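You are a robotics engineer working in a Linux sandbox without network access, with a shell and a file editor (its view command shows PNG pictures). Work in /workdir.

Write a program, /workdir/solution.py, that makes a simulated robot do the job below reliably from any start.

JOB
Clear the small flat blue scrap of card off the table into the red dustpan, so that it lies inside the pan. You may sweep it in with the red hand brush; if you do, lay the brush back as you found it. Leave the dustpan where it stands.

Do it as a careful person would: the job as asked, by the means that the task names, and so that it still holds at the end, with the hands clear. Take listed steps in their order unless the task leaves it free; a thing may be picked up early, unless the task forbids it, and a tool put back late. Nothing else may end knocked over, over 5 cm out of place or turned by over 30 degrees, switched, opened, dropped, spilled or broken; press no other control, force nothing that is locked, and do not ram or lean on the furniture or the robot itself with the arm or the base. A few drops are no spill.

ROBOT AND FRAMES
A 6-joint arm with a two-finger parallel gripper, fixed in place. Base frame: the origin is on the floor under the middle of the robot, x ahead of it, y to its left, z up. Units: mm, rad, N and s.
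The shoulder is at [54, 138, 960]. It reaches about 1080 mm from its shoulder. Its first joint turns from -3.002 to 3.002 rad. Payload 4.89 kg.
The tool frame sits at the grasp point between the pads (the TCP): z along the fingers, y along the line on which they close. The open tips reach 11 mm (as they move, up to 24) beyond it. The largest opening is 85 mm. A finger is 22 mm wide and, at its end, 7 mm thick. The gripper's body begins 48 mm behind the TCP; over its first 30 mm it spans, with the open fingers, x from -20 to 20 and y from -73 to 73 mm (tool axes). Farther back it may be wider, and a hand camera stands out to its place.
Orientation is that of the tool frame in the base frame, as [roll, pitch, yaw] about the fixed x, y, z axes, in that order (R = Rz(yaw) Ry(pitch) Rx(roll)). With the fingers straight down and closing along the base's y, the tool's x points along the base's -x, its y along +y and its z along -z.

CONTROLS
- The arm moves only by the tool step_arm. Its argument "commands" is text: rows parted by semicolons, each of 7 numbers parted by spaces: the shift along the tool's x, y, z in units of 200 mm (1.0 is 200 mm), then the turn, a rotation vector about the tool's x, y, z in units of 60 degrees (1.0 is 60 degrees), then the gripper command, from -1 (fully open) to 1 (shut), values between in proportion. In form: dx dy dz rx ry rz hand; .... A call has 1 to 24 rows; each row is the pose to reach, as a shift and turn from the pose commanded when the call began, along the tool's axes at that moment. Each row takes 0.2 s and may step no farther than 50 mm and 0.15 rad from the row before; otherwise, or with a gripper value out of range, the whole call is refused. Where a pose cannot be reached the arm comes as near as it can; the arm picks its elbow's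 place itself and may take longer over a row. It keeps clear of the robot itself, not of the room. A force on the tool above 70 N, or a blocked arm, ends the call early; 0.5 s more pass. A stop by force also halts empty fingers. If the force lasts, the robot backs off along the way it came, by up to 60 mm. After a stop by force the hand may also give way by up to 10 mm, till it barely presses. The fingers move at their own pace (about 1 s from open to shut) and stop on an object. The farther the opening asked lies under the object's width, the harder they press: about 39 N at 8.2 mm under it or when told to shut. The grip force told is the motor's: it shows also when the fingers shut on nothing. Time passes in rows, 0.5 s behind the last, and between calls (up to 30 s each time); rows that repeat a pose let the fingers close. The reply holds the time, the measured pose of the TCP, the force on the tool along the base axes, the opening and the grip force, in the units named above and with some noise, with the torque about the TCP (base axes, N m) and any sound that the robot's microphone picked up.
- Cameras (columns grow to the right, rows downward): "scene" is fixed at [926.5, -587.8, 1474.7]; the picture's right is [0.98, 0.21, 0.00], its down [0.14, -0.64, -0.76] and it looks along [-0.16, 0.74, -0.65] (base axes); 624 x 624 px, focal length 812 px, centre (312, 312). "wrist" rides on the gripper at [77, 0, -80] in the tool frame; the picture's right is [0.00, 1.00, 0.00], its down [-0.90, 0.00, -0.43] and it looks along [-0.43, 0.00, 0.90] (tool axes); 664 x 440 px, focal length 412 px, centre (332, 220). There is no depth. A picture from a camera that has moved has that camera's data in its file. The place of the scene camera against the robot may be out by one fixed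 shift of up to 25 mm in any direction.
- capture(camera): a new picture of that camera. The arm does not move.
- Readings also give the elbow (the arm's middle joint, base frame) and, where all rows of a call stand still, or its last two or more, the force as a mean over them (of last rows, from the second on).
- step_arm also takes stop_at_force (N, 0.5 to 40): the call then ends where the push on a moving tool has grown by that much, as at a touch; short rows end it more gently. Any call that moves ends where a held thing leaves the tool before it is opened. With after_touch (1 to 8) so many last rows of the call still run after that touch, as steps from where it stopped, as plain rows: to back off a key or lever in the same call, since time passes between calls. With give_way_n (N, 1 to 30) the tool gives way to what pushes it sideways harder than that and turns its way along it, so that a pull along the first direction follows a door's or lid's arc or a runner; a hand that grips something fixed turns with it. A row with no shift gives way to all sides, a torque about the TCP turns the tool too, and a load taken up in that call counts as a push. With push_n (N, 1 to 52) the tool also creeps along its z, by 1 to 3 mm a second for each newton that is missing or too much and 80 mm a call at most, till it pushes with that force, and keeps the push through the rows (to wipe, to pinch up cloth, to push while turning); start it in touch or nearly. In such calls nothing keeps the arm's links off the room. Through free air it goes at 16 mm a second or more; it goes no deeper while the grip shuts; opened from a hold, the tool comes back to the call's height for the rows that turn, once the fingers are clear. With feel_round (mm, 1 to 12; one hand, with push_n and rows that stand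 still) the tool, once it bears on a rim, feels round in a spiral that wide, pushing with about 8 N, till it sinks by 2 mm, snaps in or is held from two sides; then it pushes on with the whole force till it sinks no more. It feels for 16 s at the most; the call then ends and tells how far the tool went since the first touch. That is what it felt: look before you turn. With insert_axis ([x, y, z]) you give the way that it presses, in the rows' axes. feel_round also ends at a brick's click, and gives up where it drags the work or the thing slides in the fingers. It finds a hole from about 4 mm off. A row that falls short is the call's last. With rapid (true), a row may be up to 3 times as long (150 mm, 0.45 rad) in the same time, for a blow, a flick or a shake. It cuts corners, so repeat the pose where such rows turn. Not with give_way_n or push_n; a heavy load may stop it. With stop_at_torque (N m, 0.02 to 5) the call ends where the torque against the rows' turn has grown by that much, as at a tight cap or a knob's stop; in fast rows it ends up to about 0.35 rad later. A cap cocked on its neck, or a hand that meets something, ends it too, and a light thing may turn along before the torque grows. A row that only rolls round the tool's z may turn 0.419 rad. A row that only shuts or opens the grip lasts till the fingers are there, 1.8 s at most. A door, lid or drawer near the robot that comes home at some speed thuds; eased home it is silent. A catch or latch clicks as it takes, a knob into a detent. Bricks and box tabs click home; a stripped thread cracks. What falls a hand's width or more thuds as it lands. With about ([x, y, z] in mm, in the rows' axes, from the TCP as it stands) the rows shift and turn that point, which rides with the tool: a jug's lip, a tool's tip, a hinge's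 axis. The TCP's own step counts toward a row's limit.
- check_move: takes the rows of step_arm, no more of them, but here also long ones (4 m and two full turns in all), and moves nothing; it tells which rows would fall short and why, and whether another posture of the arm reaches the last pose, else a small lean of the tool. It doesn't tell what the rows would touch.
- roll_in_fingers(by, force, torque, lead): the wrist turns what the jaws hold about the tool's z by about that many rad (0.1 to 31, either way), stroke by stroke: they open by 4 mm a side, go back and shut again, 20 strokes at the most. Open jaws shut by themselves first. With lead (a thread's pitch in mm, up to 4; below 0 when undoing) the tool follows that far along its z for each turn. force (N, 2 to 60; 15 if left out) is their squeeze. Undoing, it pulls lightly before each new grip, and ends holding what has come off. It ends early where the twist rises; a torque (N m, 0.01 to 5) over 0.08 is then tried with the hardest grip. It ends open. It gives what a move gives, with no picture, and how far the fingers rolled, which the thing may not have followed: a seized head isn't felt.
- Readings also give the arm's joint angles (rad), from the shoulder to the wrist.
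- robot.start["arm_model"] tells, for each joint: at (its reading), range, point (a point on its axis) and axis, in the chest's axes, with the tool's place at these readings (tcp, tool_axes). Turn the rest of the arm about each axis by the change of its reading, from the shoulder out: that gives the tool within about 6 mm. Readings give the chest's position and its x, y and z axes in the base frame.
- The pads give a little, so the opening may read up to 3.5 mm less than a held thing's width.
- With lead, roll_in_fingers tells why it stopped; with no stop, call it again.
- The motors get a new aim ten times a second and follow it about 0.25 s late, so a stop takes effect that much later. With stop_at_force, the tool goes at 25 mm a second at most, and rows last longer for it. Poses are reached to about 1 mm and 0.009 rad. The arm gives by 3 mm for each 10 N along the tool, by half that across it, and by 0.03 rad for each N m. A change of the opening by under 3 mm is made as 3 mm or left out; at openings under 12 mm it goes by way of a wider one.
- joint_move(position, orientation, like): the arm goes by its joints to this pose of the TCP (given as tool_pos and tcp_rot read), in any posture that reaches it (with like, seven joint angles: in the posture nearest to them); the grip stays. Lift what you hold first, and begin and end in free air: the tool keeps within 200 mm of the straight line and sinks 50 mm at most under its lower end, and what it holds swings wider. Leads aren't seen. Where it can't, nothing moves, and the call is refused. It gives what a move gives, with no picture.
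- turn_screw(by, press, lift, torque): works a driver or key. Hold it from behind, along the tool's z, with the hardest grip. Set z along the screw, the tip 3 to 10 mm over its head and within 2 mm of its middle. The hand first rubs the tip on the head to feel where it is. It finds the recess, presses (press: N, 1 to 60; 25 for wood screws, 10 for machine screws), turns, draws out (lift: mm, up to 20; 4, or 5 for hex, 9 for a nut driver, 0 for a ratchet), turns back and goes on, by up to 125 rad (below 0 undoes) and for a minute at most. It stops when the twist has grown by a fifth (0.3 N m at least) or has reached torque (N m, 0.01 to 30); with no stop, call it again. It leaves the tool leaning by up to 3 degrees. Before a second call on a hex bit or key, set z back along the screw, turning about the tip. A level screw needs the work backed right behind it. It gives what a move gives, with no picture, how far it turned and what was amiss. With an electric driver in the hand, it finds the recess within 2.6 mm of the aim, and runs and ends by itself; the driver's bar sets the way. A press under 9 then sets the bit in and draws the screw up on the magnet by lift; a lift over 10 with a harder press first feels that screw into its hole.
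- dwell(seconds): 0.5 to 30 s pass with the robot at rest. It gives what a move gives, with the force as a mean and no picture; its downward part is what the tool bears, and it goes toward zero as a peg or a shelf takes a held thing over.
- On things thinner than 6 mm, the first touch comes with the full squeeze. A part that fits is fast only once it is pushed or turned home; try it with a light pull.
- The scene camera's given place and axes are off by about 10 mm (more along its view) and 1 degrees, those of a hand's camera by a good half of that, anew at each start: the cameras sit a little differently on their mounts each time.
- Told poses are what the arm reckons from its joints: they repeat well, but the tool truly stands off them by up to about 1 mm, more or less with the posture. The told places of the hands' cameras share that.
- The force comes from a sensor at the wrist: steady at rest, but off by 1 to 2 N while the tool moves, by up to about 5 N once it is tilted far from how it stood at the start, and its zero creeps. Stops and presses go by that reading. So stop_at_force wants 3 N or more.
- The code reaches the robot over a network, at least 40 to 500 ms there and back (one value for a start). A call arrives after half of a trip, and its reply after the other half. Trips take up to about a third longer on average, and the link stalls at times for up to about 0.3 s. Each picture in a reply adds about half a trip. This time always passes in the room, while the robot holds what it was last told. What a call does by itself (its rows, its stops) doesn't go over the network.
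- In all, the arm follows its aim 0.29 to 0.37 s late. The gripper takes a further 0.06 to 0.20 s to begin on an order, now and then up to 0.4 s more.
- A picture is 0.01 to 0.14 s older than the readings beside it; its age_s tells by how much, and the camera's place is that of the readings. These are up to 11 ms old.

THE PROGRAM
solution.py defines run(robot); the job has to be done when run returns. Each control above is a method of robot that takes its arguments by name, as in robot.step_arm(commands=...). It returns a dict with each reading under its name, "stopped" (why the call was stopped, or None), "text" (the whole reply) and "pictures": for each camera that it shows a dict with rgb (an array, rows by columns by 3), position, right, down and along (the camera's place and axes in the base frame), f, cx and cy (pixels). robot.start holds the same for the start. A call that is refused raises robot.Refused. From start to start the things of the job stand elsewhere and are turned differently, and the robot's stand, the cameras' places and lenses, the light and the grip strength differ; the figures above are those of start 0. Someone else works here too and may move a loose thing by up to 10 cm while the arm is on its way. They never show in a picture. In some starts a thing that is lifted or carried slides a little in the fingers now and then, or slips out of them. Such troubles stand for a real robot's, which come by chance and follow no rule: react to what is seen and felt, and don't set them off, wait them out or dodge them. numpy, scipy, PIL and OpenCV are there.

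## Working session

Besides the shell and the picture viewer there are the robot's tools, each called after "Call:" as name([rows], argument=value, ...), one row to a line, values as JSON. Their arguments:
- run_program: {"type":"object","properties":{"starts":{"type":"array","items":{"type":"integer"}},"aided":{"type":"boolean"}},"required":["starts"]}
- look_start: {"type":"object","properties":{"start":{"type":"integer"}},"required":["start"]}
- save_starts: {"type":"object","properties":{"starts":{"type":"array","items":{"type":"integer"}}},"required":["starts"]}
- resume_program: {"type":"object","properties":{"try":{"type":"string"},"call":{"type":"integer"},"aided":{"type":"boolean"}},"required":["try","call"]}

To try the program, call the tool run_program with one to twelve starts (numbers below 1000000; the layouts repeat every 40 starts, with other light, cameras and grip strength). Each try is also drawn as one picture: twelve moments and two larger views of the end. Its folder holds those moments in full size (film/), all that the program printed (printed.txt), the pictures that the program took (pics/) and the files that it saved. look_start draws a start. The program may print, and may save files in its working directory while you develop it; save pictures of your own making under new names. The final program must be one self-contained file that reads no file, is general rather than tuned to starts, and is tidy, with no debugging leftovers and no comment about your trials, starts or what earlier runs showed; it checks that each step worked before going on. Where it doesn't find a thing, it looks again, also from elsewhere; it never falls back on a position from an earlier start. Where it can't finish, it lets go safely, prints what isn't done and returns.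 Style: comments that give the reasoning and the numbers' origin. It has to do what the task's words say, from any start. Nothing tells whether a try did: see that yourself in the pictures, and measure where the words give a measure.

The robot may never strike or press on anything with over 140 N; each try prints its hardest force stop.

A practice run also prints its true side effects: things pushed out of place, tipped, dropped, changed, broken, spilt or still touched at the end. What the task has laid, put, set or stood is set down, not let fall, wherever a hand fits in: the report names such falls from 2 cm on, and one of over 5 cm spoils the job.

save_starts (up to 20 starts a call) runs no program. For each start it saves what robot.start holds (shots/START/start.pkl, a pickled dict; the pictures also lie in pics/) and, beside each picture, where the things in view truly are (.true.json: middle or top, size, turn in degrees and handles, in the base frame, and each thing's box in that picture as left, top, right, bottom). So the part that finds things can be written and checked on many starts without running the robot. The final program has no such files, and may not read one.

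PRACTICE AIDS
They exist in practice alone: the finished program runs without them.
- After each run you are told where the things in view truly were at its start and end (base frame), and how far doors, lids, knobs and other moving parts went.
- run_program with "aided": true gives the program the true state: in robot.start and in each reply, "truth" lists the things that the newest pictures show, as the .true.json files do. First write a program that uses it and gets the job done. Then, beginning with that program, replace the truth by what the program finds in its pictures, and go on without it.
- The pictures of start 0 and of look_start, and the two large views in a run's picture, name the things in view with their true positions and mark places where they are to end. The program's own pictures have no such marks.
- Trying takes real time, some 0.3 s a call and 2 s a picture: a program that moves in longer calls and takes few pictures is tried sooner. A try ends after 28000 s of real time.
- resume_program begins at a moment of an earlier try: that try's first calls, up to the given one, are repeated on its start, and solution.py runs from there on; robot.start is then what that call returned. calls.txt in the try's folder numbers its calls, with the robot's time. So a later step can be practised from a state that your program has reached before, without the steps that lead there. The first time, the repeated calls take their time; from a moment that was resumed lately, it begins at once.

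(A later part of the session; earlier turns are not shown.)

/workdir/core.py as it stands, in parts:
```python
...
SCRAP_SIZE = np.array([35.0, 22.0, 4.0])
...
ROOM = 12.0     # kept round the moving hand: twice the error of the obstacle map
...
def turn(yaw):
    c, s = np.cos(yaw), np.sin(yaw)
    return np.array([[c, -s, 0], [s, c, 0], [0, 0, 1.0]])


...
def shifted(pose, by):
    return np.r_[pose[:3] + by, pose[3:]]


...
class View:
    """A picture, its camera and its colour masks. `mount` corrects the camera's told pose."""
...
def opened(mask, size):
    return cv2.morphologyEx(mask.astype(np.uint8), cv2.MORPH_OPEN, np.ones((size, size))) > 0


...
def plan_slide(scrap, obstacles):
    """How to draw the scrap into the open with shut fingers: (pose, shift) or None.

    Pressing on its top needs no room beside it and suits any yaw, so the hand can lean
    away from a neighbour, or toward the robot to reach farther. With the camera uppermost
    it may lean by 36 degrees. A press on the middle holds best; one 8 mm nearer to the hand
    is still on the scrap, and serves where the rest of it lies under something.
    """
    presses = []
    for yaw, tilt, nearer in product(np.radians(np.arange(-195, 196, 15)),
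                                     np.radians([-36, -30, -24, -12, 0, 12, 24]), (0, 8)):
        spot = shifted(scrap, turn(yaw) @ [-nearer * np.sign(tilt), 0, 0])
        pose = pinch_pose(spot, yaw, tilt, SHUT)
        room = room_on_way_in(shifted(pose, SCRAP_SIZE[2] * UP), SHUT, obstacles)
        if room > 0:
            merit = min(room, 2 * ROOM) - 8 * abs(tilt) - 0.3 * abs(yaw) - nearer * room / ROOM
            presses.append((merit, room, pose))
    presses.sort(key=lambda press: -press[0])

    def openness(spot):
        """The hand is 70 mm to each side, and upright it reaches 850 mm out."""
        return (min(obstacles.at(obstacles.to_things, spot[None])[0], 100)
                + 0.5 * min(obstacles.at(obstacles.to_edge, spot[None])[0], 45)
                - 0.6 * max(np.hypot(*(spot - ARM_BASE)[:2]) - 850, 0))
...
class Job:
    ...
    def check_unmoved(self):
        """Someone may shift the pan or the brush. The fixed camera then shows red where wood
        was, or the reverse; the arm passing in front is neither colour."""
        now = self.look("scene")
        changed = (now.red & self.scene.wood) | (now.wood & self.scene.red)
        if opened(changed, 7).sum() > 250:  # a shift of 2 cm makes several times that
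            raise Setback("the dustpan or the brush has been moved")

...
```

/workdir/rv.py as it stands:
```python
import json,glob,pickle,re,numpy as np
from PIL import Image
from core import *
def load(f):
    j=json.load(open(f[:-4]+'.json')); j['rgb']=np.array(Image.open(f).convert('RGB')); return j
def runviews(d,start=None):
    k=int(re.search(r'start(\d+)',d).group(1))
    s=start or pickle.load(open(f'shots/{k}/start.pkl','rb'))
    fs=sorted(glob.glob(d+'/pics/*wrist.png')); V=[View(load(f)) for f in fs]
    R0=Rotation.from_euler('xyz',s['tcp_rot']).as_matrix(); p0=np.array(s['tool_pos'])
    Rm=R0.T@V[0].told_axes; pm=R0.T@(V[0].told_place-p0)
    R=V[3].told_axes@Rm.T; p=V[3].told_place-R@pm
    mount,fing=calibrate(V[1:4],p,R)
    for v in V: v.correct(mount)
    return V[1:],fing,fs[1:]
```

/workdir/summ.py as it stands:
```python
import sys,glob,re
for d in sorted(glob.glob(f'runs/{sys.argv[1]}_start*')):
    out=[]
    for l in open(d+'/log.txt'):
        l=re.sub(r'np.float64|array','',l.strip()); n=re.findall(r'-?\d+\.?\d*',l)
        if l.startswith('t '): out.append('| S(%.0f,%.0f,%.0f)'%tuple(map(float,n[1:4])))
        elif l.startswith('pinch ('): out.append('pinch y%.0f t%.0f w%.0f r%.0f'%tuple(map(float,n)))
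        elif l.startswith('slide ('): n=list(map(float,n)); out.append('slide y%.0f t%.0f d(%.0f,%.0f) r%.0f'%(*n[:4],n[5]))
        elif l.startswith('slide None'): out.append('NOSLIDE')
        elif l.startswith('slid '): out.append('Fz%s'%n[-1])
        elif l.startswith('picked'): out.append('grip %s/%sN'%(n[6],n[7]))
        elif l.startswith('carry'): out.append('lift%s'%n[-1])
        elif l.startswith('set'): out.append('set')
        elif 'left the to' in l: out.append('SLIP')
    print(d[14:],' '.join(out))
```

```bash
cd /workdir; python summ.py 018; cat runs/018_start164/log.txt; cat showob.py; ls runs/018_start164
```

```text
164 | S(865,145,857) NOSLIDE | S(864,145,857) NOSLIDE | S(864,145,858) slide y-165 t-36 d(-50,-50) r1 Fz8.1 | S(810,99,859) pinch y-23 t6 w22 r5 slide y-30 t24 d(0,140) r24 | S(810,100,860) pinch y-23 t6 w22 r6 slide y-30 t24 d(0,140) r25 Fz14.7 | S(810,240,860) pinch y-23 t0 w22 r28 grip 22.1/17.1N lift51 set
t 34.8 scrap [865.3 144.8 857.2 155.6] pan [891.3 -34.6 859.5 275.3] mount [-3.   0.4  0.3]
 pinch None
 pinch None
 slide None
t 51.7 scrap [864.5 144.9 857.  155.2] pan [891.2 -34.6 859.6 275.2] mount [-3.   0.4  0.3]
 pinch None
 pinch None
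 slide None
t 67.1 scrap [863.5 145.1 858.4 154.8] pan [891.  -34.8 860.2 275.3] mount [-3.   0.4  0.3]
 pinch None
 pinch None
 slide (array([-165.,  -36.]), array([-49.5, -49.5,   0. ]), 'room 1')
  grip (0.0,) 0.0 19.3
  aim [862.  150.8 855.  155.9] off [ 49.4  18.4 -76.5   1.2  -0. ]
  aim [861.3 150.6 852.5 146.1] off [ 32.6  11.8 -50.7  -9.8  -0. ]
 slid [ 799.3   99.9  889.7 -173.4  -36.5] [2.5, 1.7, 8.1]
  grip (85.0,) 85.3 0.0
t 102.3 scrap [810.1  99.4 858.9 156.9] pan [891.4 -34.4 860.2 275.2] mount [-3.   0.4  0.3]
 pinch None
 pinch (array([-23.1,   6. ]), 22, 'room 5')
 slide (array([-30.,  24.]), array([  0., 140.,   0.]), 'room 24')
  grip (0.0,) 0.0 21.2
  aim [812.9  96.9 858.5 156.5] off [ 34.5 -20.5 -82.1  -0.1  -0. ]
  grip (85.0,) 85.3 0.1
t 125.7 scrap [810.1  99.5 859.7 157. ] pan [891.2 -34.5 859.8 275.3] mount [-3.   0.4  0.3]
 pinch None
 pinch (array([-23.,   6.]), 22, 'room 6')
 slide (array([-30.,  24.]), array([  0., 140.,   0.]), 'room 25')
  grip (0.0,) 0.0 21.0
  aim [811.9  97.1 859.4 156.5] off [ 33.3 -20.9 -82.8  -0.1  -0. ]
  aim [812.2  97.3 859.6 156.4] off [ 22.1 -11.9 -54.2  -0.3  -0. ]
 slid [812.8 237.4 890.2 -30.6  24.3] [-0.2, -7.0, 14.7]
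  grip (85.0,) 85.3 0.0
t 163.7 scrap [809.5 239.8 859.8 157.1] pan [891.3 -34.5 859.5 275.2] mount [-3.   0.4  0.3]
 pinch (array([-22.9,   0. ]), 22, 'room 28')
  grip (np.float64(36.0),) 36.4 0.1
  aim [810.7 237.9 860.4 156.2] off [  1.6  -2.2 -90.   -1.   -0.1]
  aim [811.  238.1 860.4 156.3] off [  0.9   0.3 -34.9   0.1   0. ]
  aim [811.1 238.2 860.5 156.2] off [-0.4  0.1  0.   0.   0.4]
  grip (np.float64(20.0),) 22.1 17.1
 picked t 180.2 [811.3 238.1 885.2 -23.8  -0.4] 22.1 17.1 [0.3, 0.1, -0.2]
 carry to [832.3 -50.  900.2   4.8  -0.4] lift max 51
  held 181.6 22.1 17.2 None
  held 183.2 22.1 17.1 None
  held 190.3 22.1 17.1 None
  held 193.2 22.1 17.6 stopped in row 11: the force on the tool chan
  held 194.1 22.1 17.5 None
  grip (np.float64(34.0),) 34.3 0.1
 set t 195.4 [832.8 -50.3 889.2   5.1  -0.6]
  held 198.1 34.3 0.0 None
  grip (85.0,) 85.3 0.0
import sys,pickle,glob,cv2,numpy as np
from rv import load
from core import *
np.set_printoptions(precision=0,suppress=True,linewidth=200)
def rebuild(d,n):
    vs,fing,scrap,pan=pickle.load(open(f'{d}/obst{n}.pkl','rb'))
    fs=sorted(glob.glob(d+'/pics/*wrist.png')); import json
    P=np.array([json.load(open(f[:-4]+'.json'))['position'] for f in fs])
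    # the latest run of pictures that matches all places in order
    best=None;cands=[]
    for i in range(len(fs)-len(vs)+1):
        e=max(np.abs(P[i+j]-v[0]).max() for j,v in enumerate(vs)); cands.append((e,i))
    i=min(cands)[1]; V=[]
    for j,v in enumerate(vs):
        w=View(load(fs[i+j])); w.place,w.axes=v[1],v[2]; w.file=fs[i+j]; V.append(w)
    return V,fing,scrap,pan
def picture(ob,scrap,pan,P,S,label):
    im=cv2.applyColorMap((ob.heights*2.5).astype(np.uint8),cv2.COLORMAP_JET); im[ob.to_edge<0]//=3; im=cv2.resize(im,None,fx=2.5,fy=2.5,interpolation=cv2.INTER_NEAREST)
    px=lambda p:(int((p[1]-ob.origin[1])/2),int((p[0]-ob.origin[0])/2))
    cv2.circle(im,px(scrap),7,(255,255,255))
    if P:
        for p in plan_carry(*P,pan,ob): cv2.circle(im,px(p),1,(255,255,255) if p[2]-P[0][2]<25 else (255,0,255) if p[2]-P[0][2]<53 else (0,0,255),-1)
    if S: cv2.line(im,px(scrap),px(scrap[:3]+S[1]),(0,255,0))
    cv2.putText(im,label,(3,15),0,.5,(255,255,255)); c=np.zeros((270,500,3),np.uint8); c[:im.shape[0],:im.shape[1]]=im[:270,:500]; return c
if __name__=='__main__':
    ims=[]
    for a in sys.argv[1:]:
        d,n=a.split(':'); V,fing,scrap,pan=rebuild('runs/'+d,n)
        ob=Obstacles(V,fing,scrap,pan); P=plan_pinch(scrap,pan,ob,0,10); S=None if P else plan_slide(scrap,ob)
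        print(a,len(V),[v.file[-13:-10] for v in V],P and (np.degrees(P[0][3:]),int(P[1]),int(room_on_way_in(P[0],P[1]+GAP,ob))),S and (np.degrees(S[0][3:]),S[1],int(room_on_way_in(shifted(S[0],4*UP),SHUT,ob))))
        if P: C=plan_carry(*P,pan,ob); print('   ',np.degrees(C[-1,3]-C[0,3]).round(),C[:,2]-P[0][2])
        ims.append(picture(ob,scrap,pan,P,S,a))
    while len(ims)%3: ims.append(ims[0]*0)
    cv2.imwrite('/tmp/a.png',np.vstack([np.hstack(ims[k:k+3]) for k in range(0,len(ims),3)]))
calls.txt
film
film.png
log.txt
obst1.pkl
obst10.pkl
obst11.pkl
obst12.pkl
obst2.pkl
obst3.pkl
obst4.pkl
obst5.pkl
obst6.pkl
obst7.pkl
obst8.pkl
obst9.pkl
pics
printed.txt
solution.py
```

View /workdir/runs/018_start164/film.png

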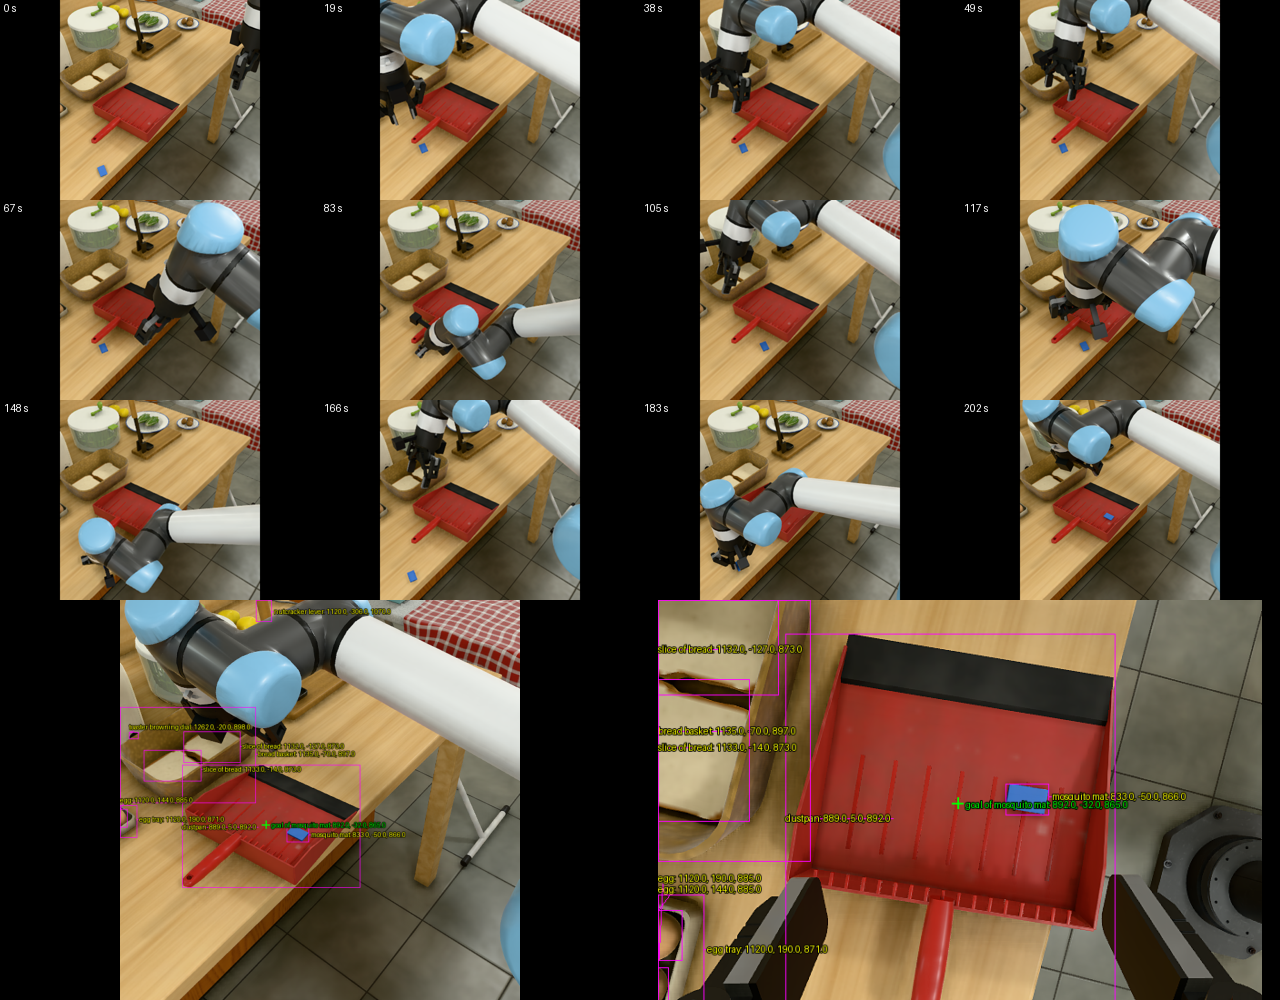

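```bash
cd /workdir && grep -n capture runs/018_start164/calls.txt | sed -n 18,45p | tr '\n' ';'; ls runs/018_start164/pics/*scene.png; cat rv.py | head -20
```

```text
36:36 41.9 s capture;38:38 44.1 s capture;40:40 45.4 s capture;42:42 49.2 s capture;44:44 51.8 s capture;46:46 54.8 s capture;47:47 55.8 s capture;49:49 58.6 s capture;51:51 60.1 s capture;53:53 61.6 s capture;55:55 64.6 s capture;57:57 67.2 s capture;59:59 70.1 s capture;63:63 77.2 s capture;64:64 77.3 s capture;66:66 78.8 s capture;72:72 92.7 s capture;74:74 97.2 s capture;76:76 98.5 s capture;78:78 99.8 s capture;80:80 102.4 s capture;82:82 104.8 s capture;86:86 111.8 s capture;87:87 111.9 s capture;90:90 116.9 s capture;92:92 118.8 s capture;94:94 121.0 s capture;96:96 122.3 s capture;runs/018_start164/pics/025_scene.png
runs/018_start164/pics/041_scene.png
runs/018_start164/pics/057_scene.png
runs/018_start164/pics/077_scene.png
runs/018_start164/pics/087_scene.png
runs/018_start164/pics/105_scene.png
runs/018_start164/pics/108_scene.png
runs/018_start164/pics/125_scene.png
runs/018_start164/pics/136_scene.png
runs/018_start164/pics/152_scene.png
runs/018_start164/pics/162_scene.png
runs/018_start164/pics/164_scene.png
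runs/018_start164/pics/167_scene.png
import json,glob,pickle,re,numpy as np
from PIL import Image
from core import *
def load(f):
    j=json.load(open(f[:-4]+'.json')); j['rgb']=np.array(Image.open(f).convert('RGB')); return j
def runviews(d,start=None):
    k=int(re.search(r'start(\d+)',d).group(1))
    s=start or pickle.load(open(f'shots/{k}/start.pkl','rb'))
    fs=sorted(glob.glob(d+'/pics/*wrist.png')); V=[View(load(f)) for f in fs]
    R0=Rotation.from_euler('xyz',s['tcp_rot']).as_matrix(); p0=np.array(s['tool_pos'])
    Rm=R0.T@V[0].told_axes; pm=R0.T@(V[0].told_place-p0)
    R=V[3].told_axes@Rm.T; p=V[3].told_place-R@pm
    mount,fing=calibrate(V[1:4],p,R)
    for v in V: v.correct(mount)
    return V[1:],fing,fs[1:]
```

```bash
cd /workdir && cat > /tmp/c.py <<'EOF'
import sys; sys.path.insert(0,'/workdir')
from rv import *
d='runs/018_start164/pics/'
A,B=load(d+'087_scene.png'),load(d+'105_scene.png'); a,b=View(A),View(B)
c1=opened(b.red&a.wood,7); c2=opened(b.wood&a.red,7); print(c1.sum(),c2.sum(),opened((b.red&a.wood)|(b.wood&a.red),7).sum())
o=B['rgb'].copy(); o[c1]=(0,255,0); o[c2]=(255,0,255)
cv2.imwrite('/tmp/a.png',np.hstack([A['rgb'],o])[...,::-1])
EOF
python /tmp/c.py
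```

```text
0 263 263
```

View /tmp/a.png

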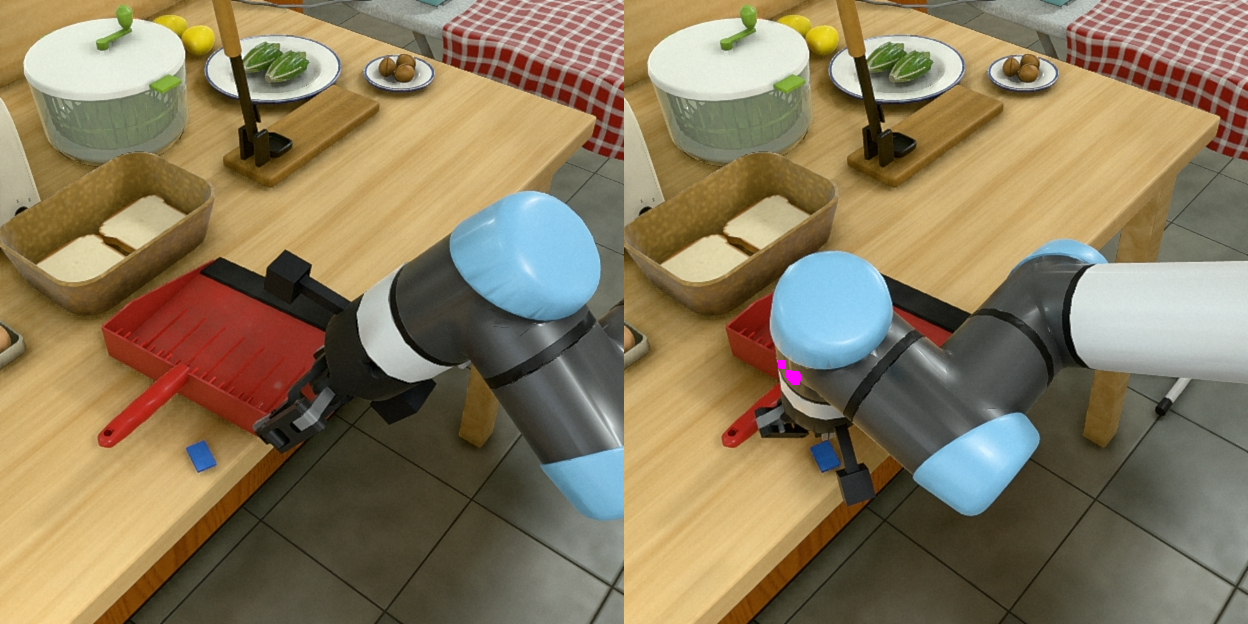

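```bash
cd /workdir && python - <<'EOF'
s=open('core.py').read()
def rep(a,b,n=1):
    global s
    assert s.count(a)==n,(a,s.count(a))
    s=s.replace(a,b)
rep('''    it may lean by 36 degrees. A press on the middle holds best; one 8 mm nearer to the hand
    is still on the scrap, and serves where the rest of it lies under something.
    """
    presses = []
    for yaw, tilt, nearer in product(np.radians(np.arange(-195, 196, 15)),
                                     np.radians([-36, -30, -24, -12, 0, 12, 24]), (0, 8)):
        spot = shifted(scrap, turn(yaw) @ [-nearer * np.sign(tilt), 0, 0])
''','''    it may lean by 36 degrees. A press on the middle holds best; one most of the way to the
    near rim serves where the rest of the scrap lies under something.
    """
    presses = []
    for yaw, tilt, share in product(np.radians(np.arange(-195, 196, 15)),
                                    np.radians([-36, -30, -24, -12, 0, 12, 24]), (0, 0.7)):
        ahead = turn(yaw)[:, 0]
        to_rim = 0.5 / np.abs(ahead @ turn(scrap[3]) / SCRAP_SIZE).max()
        spot = shifted(scrap, -np.sign(tilt) * share * to_rim * ahead)
''')
rep("- nearer * room / ROOM","- share * room")
rep("if opened(changed, 7).sum() > 250:  # a shift of 2 cm makes several times that",
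    "if opened(changed, 7).sum() > 600:  # more than its glints; a 2 cm shift makes 2000")
rep('''was, or the reverse; the arm passing in front is neither colour."""''','''was, or the reverse; the arm passing in front is neither colour, but for its glints."""''')
rep("# more than its glints; a 2 cm shift makes 2000","# the pan shifted by 2 cm would make about 2000")
open('core.py','w').write(s)
EOF
cat core.py tail.py > solution.py; awk 'length>100' core.py; python showob.py 018_start164:2 018_start164:4 018_start164:6 018_start164:8 017_start146:1 017_start146:3
```

```text
018_start164:2 6 ['027', '030', '032', '035', '037', '040'] None (array([-165.,  -36.]), array([-61., -35.,   0.]), 2)
018_start164:4 6 ['043', '045', '048', '051', '053', '056'] None (array([ 0., 24.]), array([-50.,  87.,   0.]), 0)
018_start164:6 6 ['059', '061', '064', '066', '069', '071'] None (array([ 0., 24.]), array([-50.,  87.,   0.]), 1)
018_start164:8 5 ['089', '092', '094', '096', '099'] None (array([-30.,  24.]), array([  0., 140.,   0.]), 24)
017_start146:1 4 ['003', '005', '008', '010'] None (array([30., 12.]), array([-68., -18.,   0.]), 35)
017_start146:3 4 ['031', '033', '035', '038'] None (array([120., -36.]), array([-87.,  50.,   0.]), 18)
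```

View /tmp/a.png

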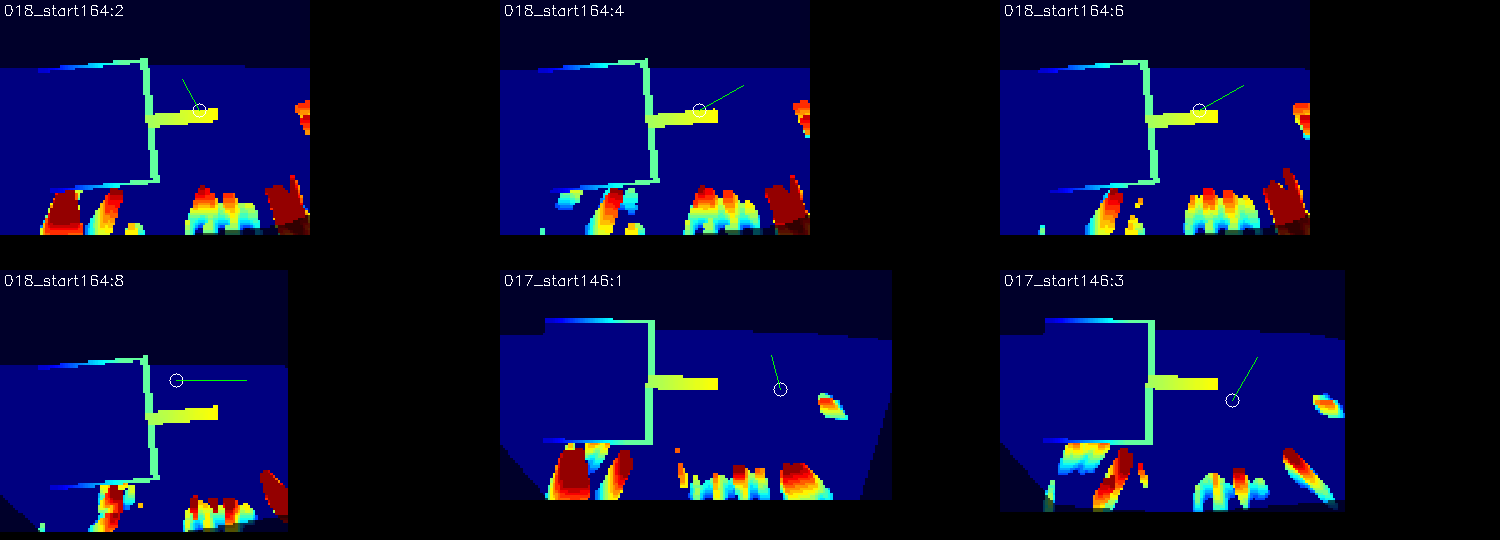

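Call:
run_program(starts=[121,122,125,127,129,131,133,139,143,145,147,149])

```text
start 121: the program ran to its end; ended at 101 s after 60 calls; force stops 0; side effects: none; picture: runs/019_start121/film.png
truly, at the start (base frame, mm): mosquito mat middle [849.0, 297.0, 862.0], turned -165.0 degrees; dustpan top [900.0, -120.0, 865.0], turned 90.0 degrees
truly, at the end (base frame, mm): mosquito mat middle [898.0, -113.0, 866.0], turned -165.0 degrees; dustpan top [900.0, -120.0, 865.0], turned 90.0 degrees; dustpan middle [900.0, -158.0, 892.0], turned 90.0 degrees; slice of bread middle [1133.0, -114.0, 873.0]; bread basket middle [1135.0, -170.0, 897.0], turned -90.0 degrees; egg middle [1120.0, 44.0, 885.0], turned 1.0 degrees; slice of bread middle [1132.0, -227.0, 873.0]; egg middle [1120.0, 90.0, 885.0], turned 1.0 degrees; egg tray middle [1120.0, 90.0, 871.0], turned -90.0 degrees; blue mug middle [1103.0, 236.0, 906.0], turned -130.0 degrees
Drawing the scrap into the open first.
Done: the scrap lies inside the dustpan.

start 122: the program ran to its end; ended at 76 s after 56 calls; force stops 0; side effects: none; picture: runs/019_start122/film.png
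truly, at the start (base frame, mm): mosquito mat middle [750.0, 155.0, 862.0], turned -158.0 degrees; dustpan top [850.0, -120.0, 865.0], turned 90.0 degrees
truly, at the end (base frame, mm): mosquito mat middle [850.0, -111.0, 866.0], turned -157.0 degrees; dustpan top [850.0, -120.0, 865.0], turned 90.0 degrees; dustpan middle [850.0, -158.0, 892.0], turned 90.0 degrees; slice of bread middle [1083.0, -114.0, 873.0]; bread basket middle [1085.0, -170.0, 897.0], turned -90.0 degrees; egg middle [1070.0, 44.0, 885.0], turned 1.0 degrees; slice of bread middle [1082.0, -227.0, 873.0]; egg middle [1070.0, 90.0, 885.0], turned 1.0 degrees; egg tray middle [1070.0, 90.0, 871.0], turned -90.0 degrees; egg middle [1070.0, 136.0, 885.0], turned -1.0 degrees; blue mug middle [1053.0, 236.0, 906.0], turned -130.0 degrees
truly, parts that move: nutcracker lever turns from -100 (shut) to 6 (open) degrees: -100 at the start, -100 to -100 on the way, -100 at the end
Setback: the scrap is not in front of the fingers.
Done: the scrap lies inside the dustpan.

start 125: the program ran to its end; ended at 99 s after 59 calls; force stops 0; side effects: none; picture: runs/019_start125/film.png
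truly, at the start (base frame, mm): mosquito mat middle [853.0, 220.0, 862.0], turned 91.0 degrees; dustpan top [850.0, -120.0, 865.0], turned 90.0 degrees
truly, at the end (base frame, mm): mosquito mat middle [846.0, -115.0, 866.0], turned 92.0 degrees; dustpan top [850.0, -120.0, 865.0], turned 90.0 degrees; dustpan middle [850.0, -158.0, 892.0], turned 90.0 degrees; bread basket middle [1085.0, -170.0, 897.0], turned -90.0 degrees; slice of bread middle [1083.0, -114.0, 873.0]; slice of bread middle [1082.0, -227.0, 873.0]; egg middle [1070.0, 44.0, 885.0], turned 1.0 degrees; egg middle [1070.0, 90.0, 885.0], turned 1.0 degrees; egg tray middle [1070.0, 90.0, 871.0], turned -90.0 degrees; egg middle [1070.0, 136.0, 885.0], turned -1.0 degrees
truly, parts that move: nutcracker lever turns from -100 (shut) to 6 (open) degrees: -100 at the start, -100 to -100 on the way, -100 at the end; egg boiler switch turns from -7 (shut) to 7 (open) degrees: -7 at the start, -7 to -7 on the way, -7 at the end
Drawing the scrap into the open first.
Done: the scrap lies inside the dustpan.

start 127: the program ran to its end; ended at 110 s after 61 calls; force stops 0; side effects: none; picture: runs/019_start127/film.png
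truly, at the start (base frame, mm): mosquito mat middle [848.0, 317.0, 862.0], turned 13.0 degrees; dustpan top [900.0, -120.0, 865.0], turned 90.0 degrees
truly, at the end (base frame, mm): mosquito mat middle [905.0, -111.0, 866.0], turned 13.0 degrees; dustpan top [900.0, -120.0, 865.0], turned 90.0 degrees; dustpan middle [900.0, -158.0, 892.0], turned 90.0 degrees; slice of bread middle [1133.0, -114.0, 873.0]; bread basket middle [1135.0, -170.0, 897.0], turned -90.0 degrees; egg middle [1120.0, 44.0, 885.0], turned 1.0 degrees; slice of bread middle [1132.0, -227.0, 873.0]; egg middle [1120.0, 90.0, 885.0], turned 1.0 degrees; egg tray middle [1120.0, 90.0, 871.0], turned -90.0 degrees; egg middle [1120.0, 136.0, 885.0], turned -1.0 degrees; blue mug middle [1103.0, 236.0, 906.0], turned -130.0 degrees
Drawing the scrap into the open first.
Done: the scrap lies inside the dustpan.

start 129: the program ran to its end; ended at 102 s after 82 calls; force stops 0; side effects: none; picture: runs/019_start129/film.png
truly, at the start (base frame, mm): mosquito mat middle [833.0, 174.0, 862.0], turned 31.0 degrees; dustpan top [900.0, -20.0, 865.0], turned 90.0 degrees; dustpan middle [900.0, -58.0, 892.0], turned 90.0 degrees
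truly, at the end (base frame, mm): mosquito mat middle [902.0, -5.0, 866.0], turned 32.0 degrees; dustpan top [900.0, -20.0, 865.0], turned 90.0 degrees; dustpan middle [900.0, -58.0, 892.0], turned 90.0 degrees; slice of bread middle [1133.0, -14.0, 873.0]; bread basket middle [1135.0, -70.0, 897.0], turned -90.0 degrees; egg middle [1120.0, 144.0, 885.0], turned 1.0 degrees; egg middle [1120.0, 190.0, 885.0], turned 1.0 degrees; slice of bread middle [1132.0, -127.0, 873.0]; egg tray middle [1120.0, 190.0, 871.0], turned -90.0 degrees; egg middle [1120.0, 236.0, 885.0], turned -1.0 degrees; nutcracker lever middle [1120.0, -306.0, 1070.0], turned to -100.0 degrees (shut -100.0, open 6.0)
truly, parts that move: nutcracker lever turns from -100 (shut) to 6 (open) degrees: -100 at the start, -100 to -100 on the way, -100 at the end
Setback: the scrap is not in front of the fingers.
Setback: a move did not arrive (stopped in row 6: the held thing left the tool; the commanded pose is now the measured one).
Done: the scrap lies inside the dustpan.

start 131: the program ran to its end; ended at 49 s after 35 calls; force stops 0; side effects: none; picture: runs/019_start131/film.png
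truly, at the start (base frame, mm): mosquito mat middle [790.0, 100.0, 862.0], turned 82.0 degrees; dustpan top [893.0, -139.0, 865.0], turned 87.0 degrees
truly, at the end (base frame, mm): mosquito mat middle [894.0, -130.0, 866.0], turned 81.0 degrees; dustpan top [893.0, -139.0, 865.0], turned 87.0 degrees; dustpan middle [891.0, -177.0, 892.0], turned 87.0 degrees; bread basket middle [1135.0, -120.0, 897.0], turned -90.0 degrees; slice of bread middle [1133.0, -64.0, 873.0]; slice of bread middle [1132.0, -177.0, 873.0]
Done: the scrap lies inside the dustpan.

start 133: the program ran to its end; ended at 180 s after 100 calls; force stops 0; side effects: none; picture: runs/019_start133/film.png
truly, at the start (base frame, mm): mosquito mat middle [925.0, 319.0, 862.0], turned -83.0 degrees; dustpan top [850.0, -20.0, 865.0], turned 90.0 degrees; dustpan middle [850.0, -58.0, 892.0], turned 90.0 degrees
truly, at the end (base frame, mm): mosquito mat middle [851.0, -9.0, 866.0], turned -85.0 degrees; dustpan top [850.0, -20.0, 865.0], turned 90.0 degrees; dustpan middle [850.0, -58.0, 892.0], turned 90.0 degrees; bread basket middle [1085.0, -70.0, 897.0], turned -90.0 degrees; slice of bread middle [1083.0, -14.0, 873.0]; slice of bread middle [1082.0, -127.0, 873.0]; egg middle [1070.0, 144.0, 885.0], turned 1.0 degrees; egg middle [1070.0, 190.0, 885.0], turned 1.0 degrees; egg tray middle [1070.0, 190.0, 871.0], turned -90.0 degrees; egg middle [1070.0, 236.0, 885.0], turned -1.0 degrees
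truly, parts that move: nutcracker lever turns from -100 (shut) to 6 (open) degrees: -100 at the start, -100 to -100 on the way, -100 at the end; toaster cancel button slides from 0 (shut) to 2 (open) mm: -0 at the start, -0 to -0 on the way, -0 at the end; toaster browning dial turns from 0 (shut) to 250 (open) degrees: 100 at the start, 100 to 100 on the way, 100 at the end
Drawing the scrap into the open first.
Setback: the scrap has been moved.
Drawing the scrap into the open first.
Done: the scrap lies inside the dustpan.

start 139: the program ran to its end; ended at 83 s after 58 calls; force stops 0; side effects: none; picture: runs/019_start139/film.png
truly, at the start (base frame, mm): mosquito mat middle [966.0, 103.0, 862.0], turned 87.0 degrees; dustpan top [900.0, -70.0, 865.0], turned 90.0 degrees
truly, at the end (base frame, mm): mosquito mat middle [898.0, -59.0, 866.0], turned 86.0 degrees; dustpan top [900.0, -70.0, 865.0], turned 90.0 degrees; dustpan middle [900.0, -108.0, 892.0], turned 90.0 degrees; slice of bread middle [1133.0, -64.0, 873.0]; bread basket middle [1135.0, -120.0, 897.0], turned -90.0 degrees; egg middle [1120.0, 94.0, 885.0], turned 1.0 degrees; slice of bread middle [1132.0, -177.0, 873.0]; egg middle [1120.0, 140.0, 885.0], turned 1.0 degrees; egg tray middle [1120.0, 140.0, 871.0], turned -90.0 degrees; egg middle [1120.0, 186.0, 885.0], turned -1.0 degrees
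truly, parts that move: nutcracker lever turns from -100 (shut) to 6 (open) degrees: -100 at the start, -100 to -100 on the way, -100 at the end
Drawing the scrap into the open first.
Done: the scrap lies inside the dustpan.

start 143: the program ran to its end; ended at 454 s after 294 calls; force stops 0; side effects: none; picture: runs/019_start143/film.png
truly, at the start (base frame, mm): mosquito mat middle [974.0, 220.0, 862.0], turned 6.0 degrees; dustpan top [900.0, -70.0, 865.0], turned 90.0 degrees
truly, at the end (base frame, mm): mosquito mat middle [890.0, 71.0, 862.0], turned 0.0 degrees; dustpan top [900.0, -74.0, 865.0], turned 90.0 degrees; dustpan middle [900.0, -111.0, 892.0], turned 90.0 degrees; egg middle [1120.0, 94.0, 885.0], turned 1.0 degrees; egg middle [1120.0, 140.0, 885.0], turned 1.0 degrees; egg tray middle [1120.0, 140.0, 871.0], turned -90.0 degrees; egg middle [1120.0, 186.0, 885.0], turned -1.0 degrees; slice of bread middle [1133.0, -64.0, 873.0]; blue mug middle [1103.0, 286.0, 906.0], turned -130.0 degrees; bread basket middle [1135.0, -120.0, 897.0], turned -90.0 degrees; slice of bread middle [1132.0, -177.0, 873.0]
truly, parts that move: nutcracker lever turns from -100 (shut) to 6 (open) degrees: -100 at the start, -100 to -100 on the way, -100 at the end
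Drawing the scrap into the open first.
Setback: a move did not arrive (stopped in row 15: the held thing left the tool; the commanded pose is now the measured one).
Setback: the pinch missed.
Setback: the pinch missed.
Setback: the pinch missed.
Setback: the pinch missed.
Setback: the pinch missed.
Setback: the pinch missed.
Setback: the pinch missed.
Setback: the pinch missed.
Setback: the pinch missed.
Setback: the pinch missed.
Not done: the scrap could not be put into the dustpan.

start 145: the program ran to its end; ended at 128 s after 90 calls; force stops 0; side effects: none; picture: runs/019_start145/film.png
truly, at the start (base frame, mm): mosquito mat middle [811.0, 283.0, 862.0], turned -68.0 degrees; dustpan top [850.0, -20.0, 865.0], turned 90.0 degrees; dustpan middle [850.0, -58.0, 892.0], turned 90.0 degrees
truly, at the end (base frame, mm): mosquito mat middle [852.0, -13.0, 866.0], turned -67.0 degrees; dustpan top [850.0, -20.0, 865.0], turned 90.0 degrees; dustpan middle [850.0, -58.0, 892.0], turned 90.0 degrees; bread basket middle [1085.0, -70.0, 897.0], turned -90.0 degrees; slice of bread middle [1083.0, -14.0, 873.0]; slice of bread middle [1082.0, -127.0, 873.0]; nutcracker lever middle [1070.0, -306.0, 1070.0], turned to -100.0 degrees (shut -100.0, open 6.0); egg middle [1070.0, 144.0, 885.0], turned 1.0 degrees; egg middle [1070.0, 190.0, 885.0], turned 1.0 degrees; egg tray middle [1070.0, 190.0, 871.0], turned -90.0 degrees; egg middle [1070.0, 236.0, 885.0], turned -1.0 degrees
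truly, parts that move: nutcracker lever turns from -100 (shut) to 6 (open) degrees: -100 at the start, -100 to -100 on the way, -100 at the end
Setback: a move did not arrive (stopped in row 5: the held thing left the tool; the commanded pose is now the measured one).
Setback: a move did not arrive (stopped in row 12: the held thing left the tool; the commanded pose is now the measured one).
Done: the scrap lies inside the dustpan.

start 147: the program ran to its end; ended at 96 s after 60 calls; force stops 0; side effects: none; picture: runs/019_start147/film.png
truly, at the start (base frame, mm): mosquito mat middle [979.0, 274.0, 862.0], turned 43.0 degrees; dustpan top [900.0, -70.0, 865.0], turned 90.0 degrees
truly, at the end (base frame, mm): mosquito mat middle [901.0, -63.0, 866.0], turned 43.0 degrees; dustpan top [900.0, -70.0, 865.0], turned 90.0 degrees; dustpan middle [900.0, -108.0, 892.0], turned 90.0 degrees; slice of bread middle [1133.0, -64.0, 873.0]; bread basket middle [1135.0, -120.0, 897.0], turned -90.0 degrees; egg middle [1120.0, 94.0, 885.0], turned 1.0 degrees; slice of bread middle [1132.0, -177.0, 873.0]; egg middle [1120.0, 140.0, 885.0], turned 1.0 degrees; egg tray middle [1120.0, 140.0, 871.0], turned -90.0 degrees; egg middle [1120.0, 186.0, 885.0], turned -1.0 degrees; blue mug middle [1103.0, 286.0, 906.0], turned -130.0 degrees
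truly, parts that move: coffee mill crank turns from 0 (shut) to 360 (open) degrees: -0.6 at the start, -0.6 to -0.6 on the way, -0.6 at the end
Drawing the scrap into the open first.
Done: the scrap lies inside the dustpan.

start 149: the program ran to its end; ended at 86 s after 59 calls; force stops 0; side effects: none; picture: runs/019_start149/film.png
truly, at the start (base frame, mm): mosquito mat middle [923.0, 268.0, 862.0], turned 172.0 degrees; dustpan top [900.0, -20.0, 865.0], turned 90.0 degrees
truly, at the end (base frame, mm): mosquito mat middle [896.0, -7.0, 866.0], turned 172.0 degrees; dustpan top [900.0, -20.0, 865.0], turned 90.0 degrees; dustpan middle [900.0, -58.0, 892.0], turned 90.0 degrees; slice of bread middle [1133.0, -14.0, 873.0]; bread basket middle [1135.0, -70.0, 897.0], turned -90.0 degrees; egg middle [1120.0, 144.0, 885.0], turned 1.0 degrees; egg middle [1120.0, 190.0, 885.0], turned 1.0 degrees; slice of bread middle [1132.0, -127.0, 873.0]; egg tray middle [1120.0, 190.0, 871.0], turned -90.0 degrees; egg middle [1120.0, 236.0, 885.0], turned -1.0 degrees; blue mug middle [1103.0, 336.0, 906.0], turned -130.0 degrees
truly, parts that move: nutcracker lever turns from -100 (shut) to 6 (open) degrees: -100 at the start, -100 to -100 on the way, -100 at the end
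Drawing the scrap into the open first.
Done: the scrap lies inside the dustpan.
```

```bash
cd /workdir && python summ.py 019; sed -n 1,60p runs/019_start143/log.txt; sed -n 38,75p runs/019_start143/calls.txt | tr '\n' ';'
```

```text
121 | S(847,301,861) pinch y13 t18 w22 r29 slide y0 t12 d(-26,-97) r25 Fz13.8 | S(820,205,862) pinch y13 t0 w22 r50 grip 22.1/17.9N lift15 set
122 | S(749,156,862) pinch y23 t0 w22 r92 | S(790,203,862) pinch y22 t0 w22 r33 grip 21.9/18.2N lift15 set
125 | S(853,224,863) pinch y89 t24 w22 r29 slide y45 t24 d(-61,-35) r25 Fz9.0 | S(792,188,859) pinch y-89 t0 w22 r43 grip 22.0/18.4N lift15 set
127 | S(848,313,863) pinch y12 t24 w22 r26 slide y0 t24 d(-0,-140) r26 Fz11.8 | S(849,173,863) pinch y12 t0 w22 r46 grip 22.0/19.7N lift15 set
129 | S(837,174,863) pinch y29 t0 w22 r64 | S(869,254,863) pinch y31 t0 w22 r63 grip 22.0/18.5N lift15 SLIP | S(873,228,864) pinch y32 t0 w22 r70 grip 22.0/17.5N lift15 set
131 | S(790,99,866) pinch y81 t0 w22 r84 grip 22.1/20.8N lift15 set
133 | S(922,317,858) slide y60 t24 d(-50,-50) r24 Fz6.0 | S(874,268,860) pinch y98 t0 w22 r36 | S(917,220,860) pinch y-86 t-18 w22 r38 slide y0 t12 d(-39,10) r54 Fz5.4 | S(879,230,860) pinch y-86 t0 w22 r33 grip 22.0/19.6N lift15 set
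139 | S(969,105,857) pinch y-4 t12 w35 r36 slide y0 t12 d(-71,71) r48 Fz13.6 | S(897,175,860) pinch y86 t0 w22 r71 grip 22.0/17.6N lift15 set
143 | S(972,220,857) pinch y7 t12 w22 r28 slide y0 t12 d(-100,0) r26 Fz11.8 | S(873,221,858) pinch y6 t0 w22 r39 grip 22.1/17.3N lift15 SLIP | S(889,57,867) pinch y8 t0 w22 r74 | S(890,59,868) pinch y6 t0 w22 r74 | S(889,60,867) pinch y4 t0 w22 r74 | S(889,63,868) pinch y4 t0 w22 r74 | S(889,66,866) pinch y-3 t0 w22 r78 | S(889,70,866) pinch y3 t0 w22 r74 | S(889,73,861) pinch y-2 t0 w22 r79 | S(889,72,862) pinch y-2 t0 w22 r79 | S(889,73,858) pinch y-1 t0 w22 r79 | S(889,73,859) pinch y-1 t0 w22 r78
145 | S(810,283,864) pinch y-67 t0 w22 r36 grip 22.0/21.8N lift15 SLIP | S(816,231,864) pinch y-67 t0 w22 r70 grip 22.0/21.0N lift15 SLIP | S(828,140,863) pinch y-67 t0 w22 r64 grip 22.0/17.5N lift15 set
147 | S(980,276,859) pinch y42 t24 w22 r10 slide y-120 t-30 d(-135,-36) r26 Fz14.2 | S(843,238,858) pinch y42 t0 w22 r42 grip 22.0/17.9N lift15 set
149 | S(926,272,860) pinch y-11 t12 w22 r33 slide y0 t12 d(-70,0) r43 Fz5.7 | S(870,323,860) pinch y82 t0 w35 r11 grip 34.8/17.5N lift15 set
t 13.2 scrap [ 971.8  220.1  857.4 -172.6] pan [901.1 -69.2 859.2  90.3] mount [ -2.9  -4.6 -13.4]
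 pinch None
 pinch (array([ 7.4, 12. ]), 22, 'room 28')
 slide (array([ 0., 12.]), array([-100.,    0.,    0.]), 'room 26')
  grip (0.0,) 0.0 25.2
  aim [ 975.5  220.7  856.4 -173. ] off [ 21.8   0.5 -89.4  -0.4  -0.2]
  aim [ 975.1  220.2  857.3 -173. ] off [ 12.3  -0.8 -57.6   0.1   0. ]
 slid [879.8 219.7 889.3  -0.4  12.6] [4.9, -0.2, 11.8]
  grip (85.0,) 85.1 0.1
t 56.3 scrap [ 872.8  220.7  858.2 -173.5] pan [901.2 -69.3 859.3  90.2] mount [ -2.9  -4.6 -13.4]
 pinch (array([6.5, 0. ]), 22, 'room 39')
  grip (np.float64(36.0),) 36.1 0.0
  aim [ 874.1  221.3  857.7 -173.1] off [  1.2   0.5 -90.6   0.3  -0.2]
  aim [ 874.1  221.   858.3 -173.2] off [ -0.2  -0.2 -34.2   0.3   0. ]
  aim [ 873.6  220.7  859.2 -173.5] off [-0.4 -0.6 -0.8 -0.6 -0.3]
  grip (np.float64(20.0),) 22.1 17.3
 picked t 78.6 [874.  221.1 885.    7.   -0. ] 22.1 17.3 [-0.3, 0.1, 0.3]
 carry to [901.2 -59.3 900.    7.   -0. ] lift max 15
  held 80.2 22.1 17.1 None
  held 82.2 22.1 16.7 None
  held 86.4 20.4 0.0 stopped in row 15: the held thing left the to
  held 89.3 20.4 0.2 None
  grip (85.0,) 85.1 0.1
t 103.3 scrap [ 889.3   57.2  866.6 -171.7] pan [900.7 -69.  859.4  90.3] mount [ -2.9  -4.6 -13.4]
 pinch (array([8.3, 0. ]), 22, 'room 74')
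  grip (np.float64(36.0),) 36.4 0.1
  aim [ 887.6   57.6  867.6 -174.7] off [ -1.3   0.9 -88.8  -3.    0.1]
  aim [ 887.4   57.4  866.1 -174.9] off [  0.1  -0.5 -36.6  -0.4   0. ]
  aim [ 888.2   58.4  864.  -176.9] off [ 0.5  0.5 -1.1 -1.9 -0. ]
  grip (np.float64(20.0),) 19.6 0.0
  grip (np.float64(17.0),) 16.8 0.0
  held 127.0 16.8 0.2 None
  grip (85.0,) 85.1 0.2
t 138.8 scrap [ 889.6   59.   867.5 -174.5] pan [901.  -69.3 859.2  90.3] mount [ -2.9  -4.6 -13.4]
 pinch (array([5.5, 0. ]), 22, 'room 74')
  grip (np.float64(36.0),) 36.1 0.1
  aim [ 887.5   59.3  867.  -177.8] off [ -2.4   0.4 -89.9  -3.2   0. ]
  aim [ 887.5   59.2  865.6 -178.1] off [ -0.7   0.2 -36.3  -0.4  -0.1]
  aim [ 888.1   59.8  863.9 -180.2] off [ 0.7  0.4 -1.3 -1.9 -0. ]
  grip (np.float64(20.0),) 19.9 0.0
  grip (np.float64(17.0),) 16.8 0.1
  held 162.4 16.8 0.0 None
  grip (85.0,) 84.8 0.0
t 174.3 scrap [ 889.    60.5  866.8 -176. ] pan [900.7 -68.9 857.9  90.1] mount [ -2.9  -4.6 -13.4]
 pinch (array([4., 0.]), 22, 'room 74')
  grip (np.float64(36.0),) 36.4 0.1
  aim [887.2  61.  866.7 179.3] off [ -1.3   0.6 -89.2  -4.7  -0.1]
  aim [887.2  60.9 865.  178.8] off [  0.6   0.1 -37.4  -0.2   0.2]
  aim [887.7  62.1 863.7 180.1] off [ 0.1  1.  -0.9  1.1  0. ]
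  grip (np.float64(20.0),) 20.4 0.2
  grip (np.float64(17.0),) 17.1 0.1
  held 198.1 17.1 0.1 None
  grip (85.0,) 85.1 0.0
t 210.0 scrap [ 888.9   63.1  867.6 -176. ] pan [901.2 -69.4 859.3  90.2] mount [ -2.9  -4.6 -13.4]
 pinch (array([4., 0.]), 22, 'room 74')
  grip (np.float64(36.0),) 36.1 0.1
  aim [887.1  63.2 867.1 179.4] off [ -2.2  -0.2 -90.1  -4.8  -0.2]
  aim [887.4  63.6 865.4 179. ] off [  0.7   0.3 -36.8  -0.4  -0.1]
  aim [887.6  64.9 863.4 179.7] off [ 0.6  1.6 -1.1  0.7  0.3]
  grip (np.float64(20.0),) 19.9 0.0
38 67.4 s step_arm;39 67.8 s capture;40 68.3 s capture;41 70.2 s step_arm;42 70.6 s capture;43 72.6 s step_arm;44 75.5 s step_arm;45 75.9 s capture;46 77.2 s step_arm;47 78.6 s step_arm;48 80.2 s step_arm;49 80.5 s capture;50 82.2 s step_arm;51 82.6 s capture;52 86.4 s step_arm;53 89.3 s step_arm;54 91.3 s step_arm;55 91.6 s capture;56 94.0 s joint_move;57 94.4 s capture;58 96.2 s joint_move;59 96.5 s capture;60 99.0 s joint_move;61 99.3 s capture;62 103.3 s joint_move;63 103.7 s capture;64 106.9 s joint_move;65 108.7 s step_arm;66 110.4 s step_arm;67 110.8 s capture;68 111.3 s capture;69 113.4 s step_arm;70 113.8 s capture;71 115.9 s step_arm;72 119.2 s step_arm;73 119.5 s capture;74 120.8 s step_arm;75 122.4 s step_arm;
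```

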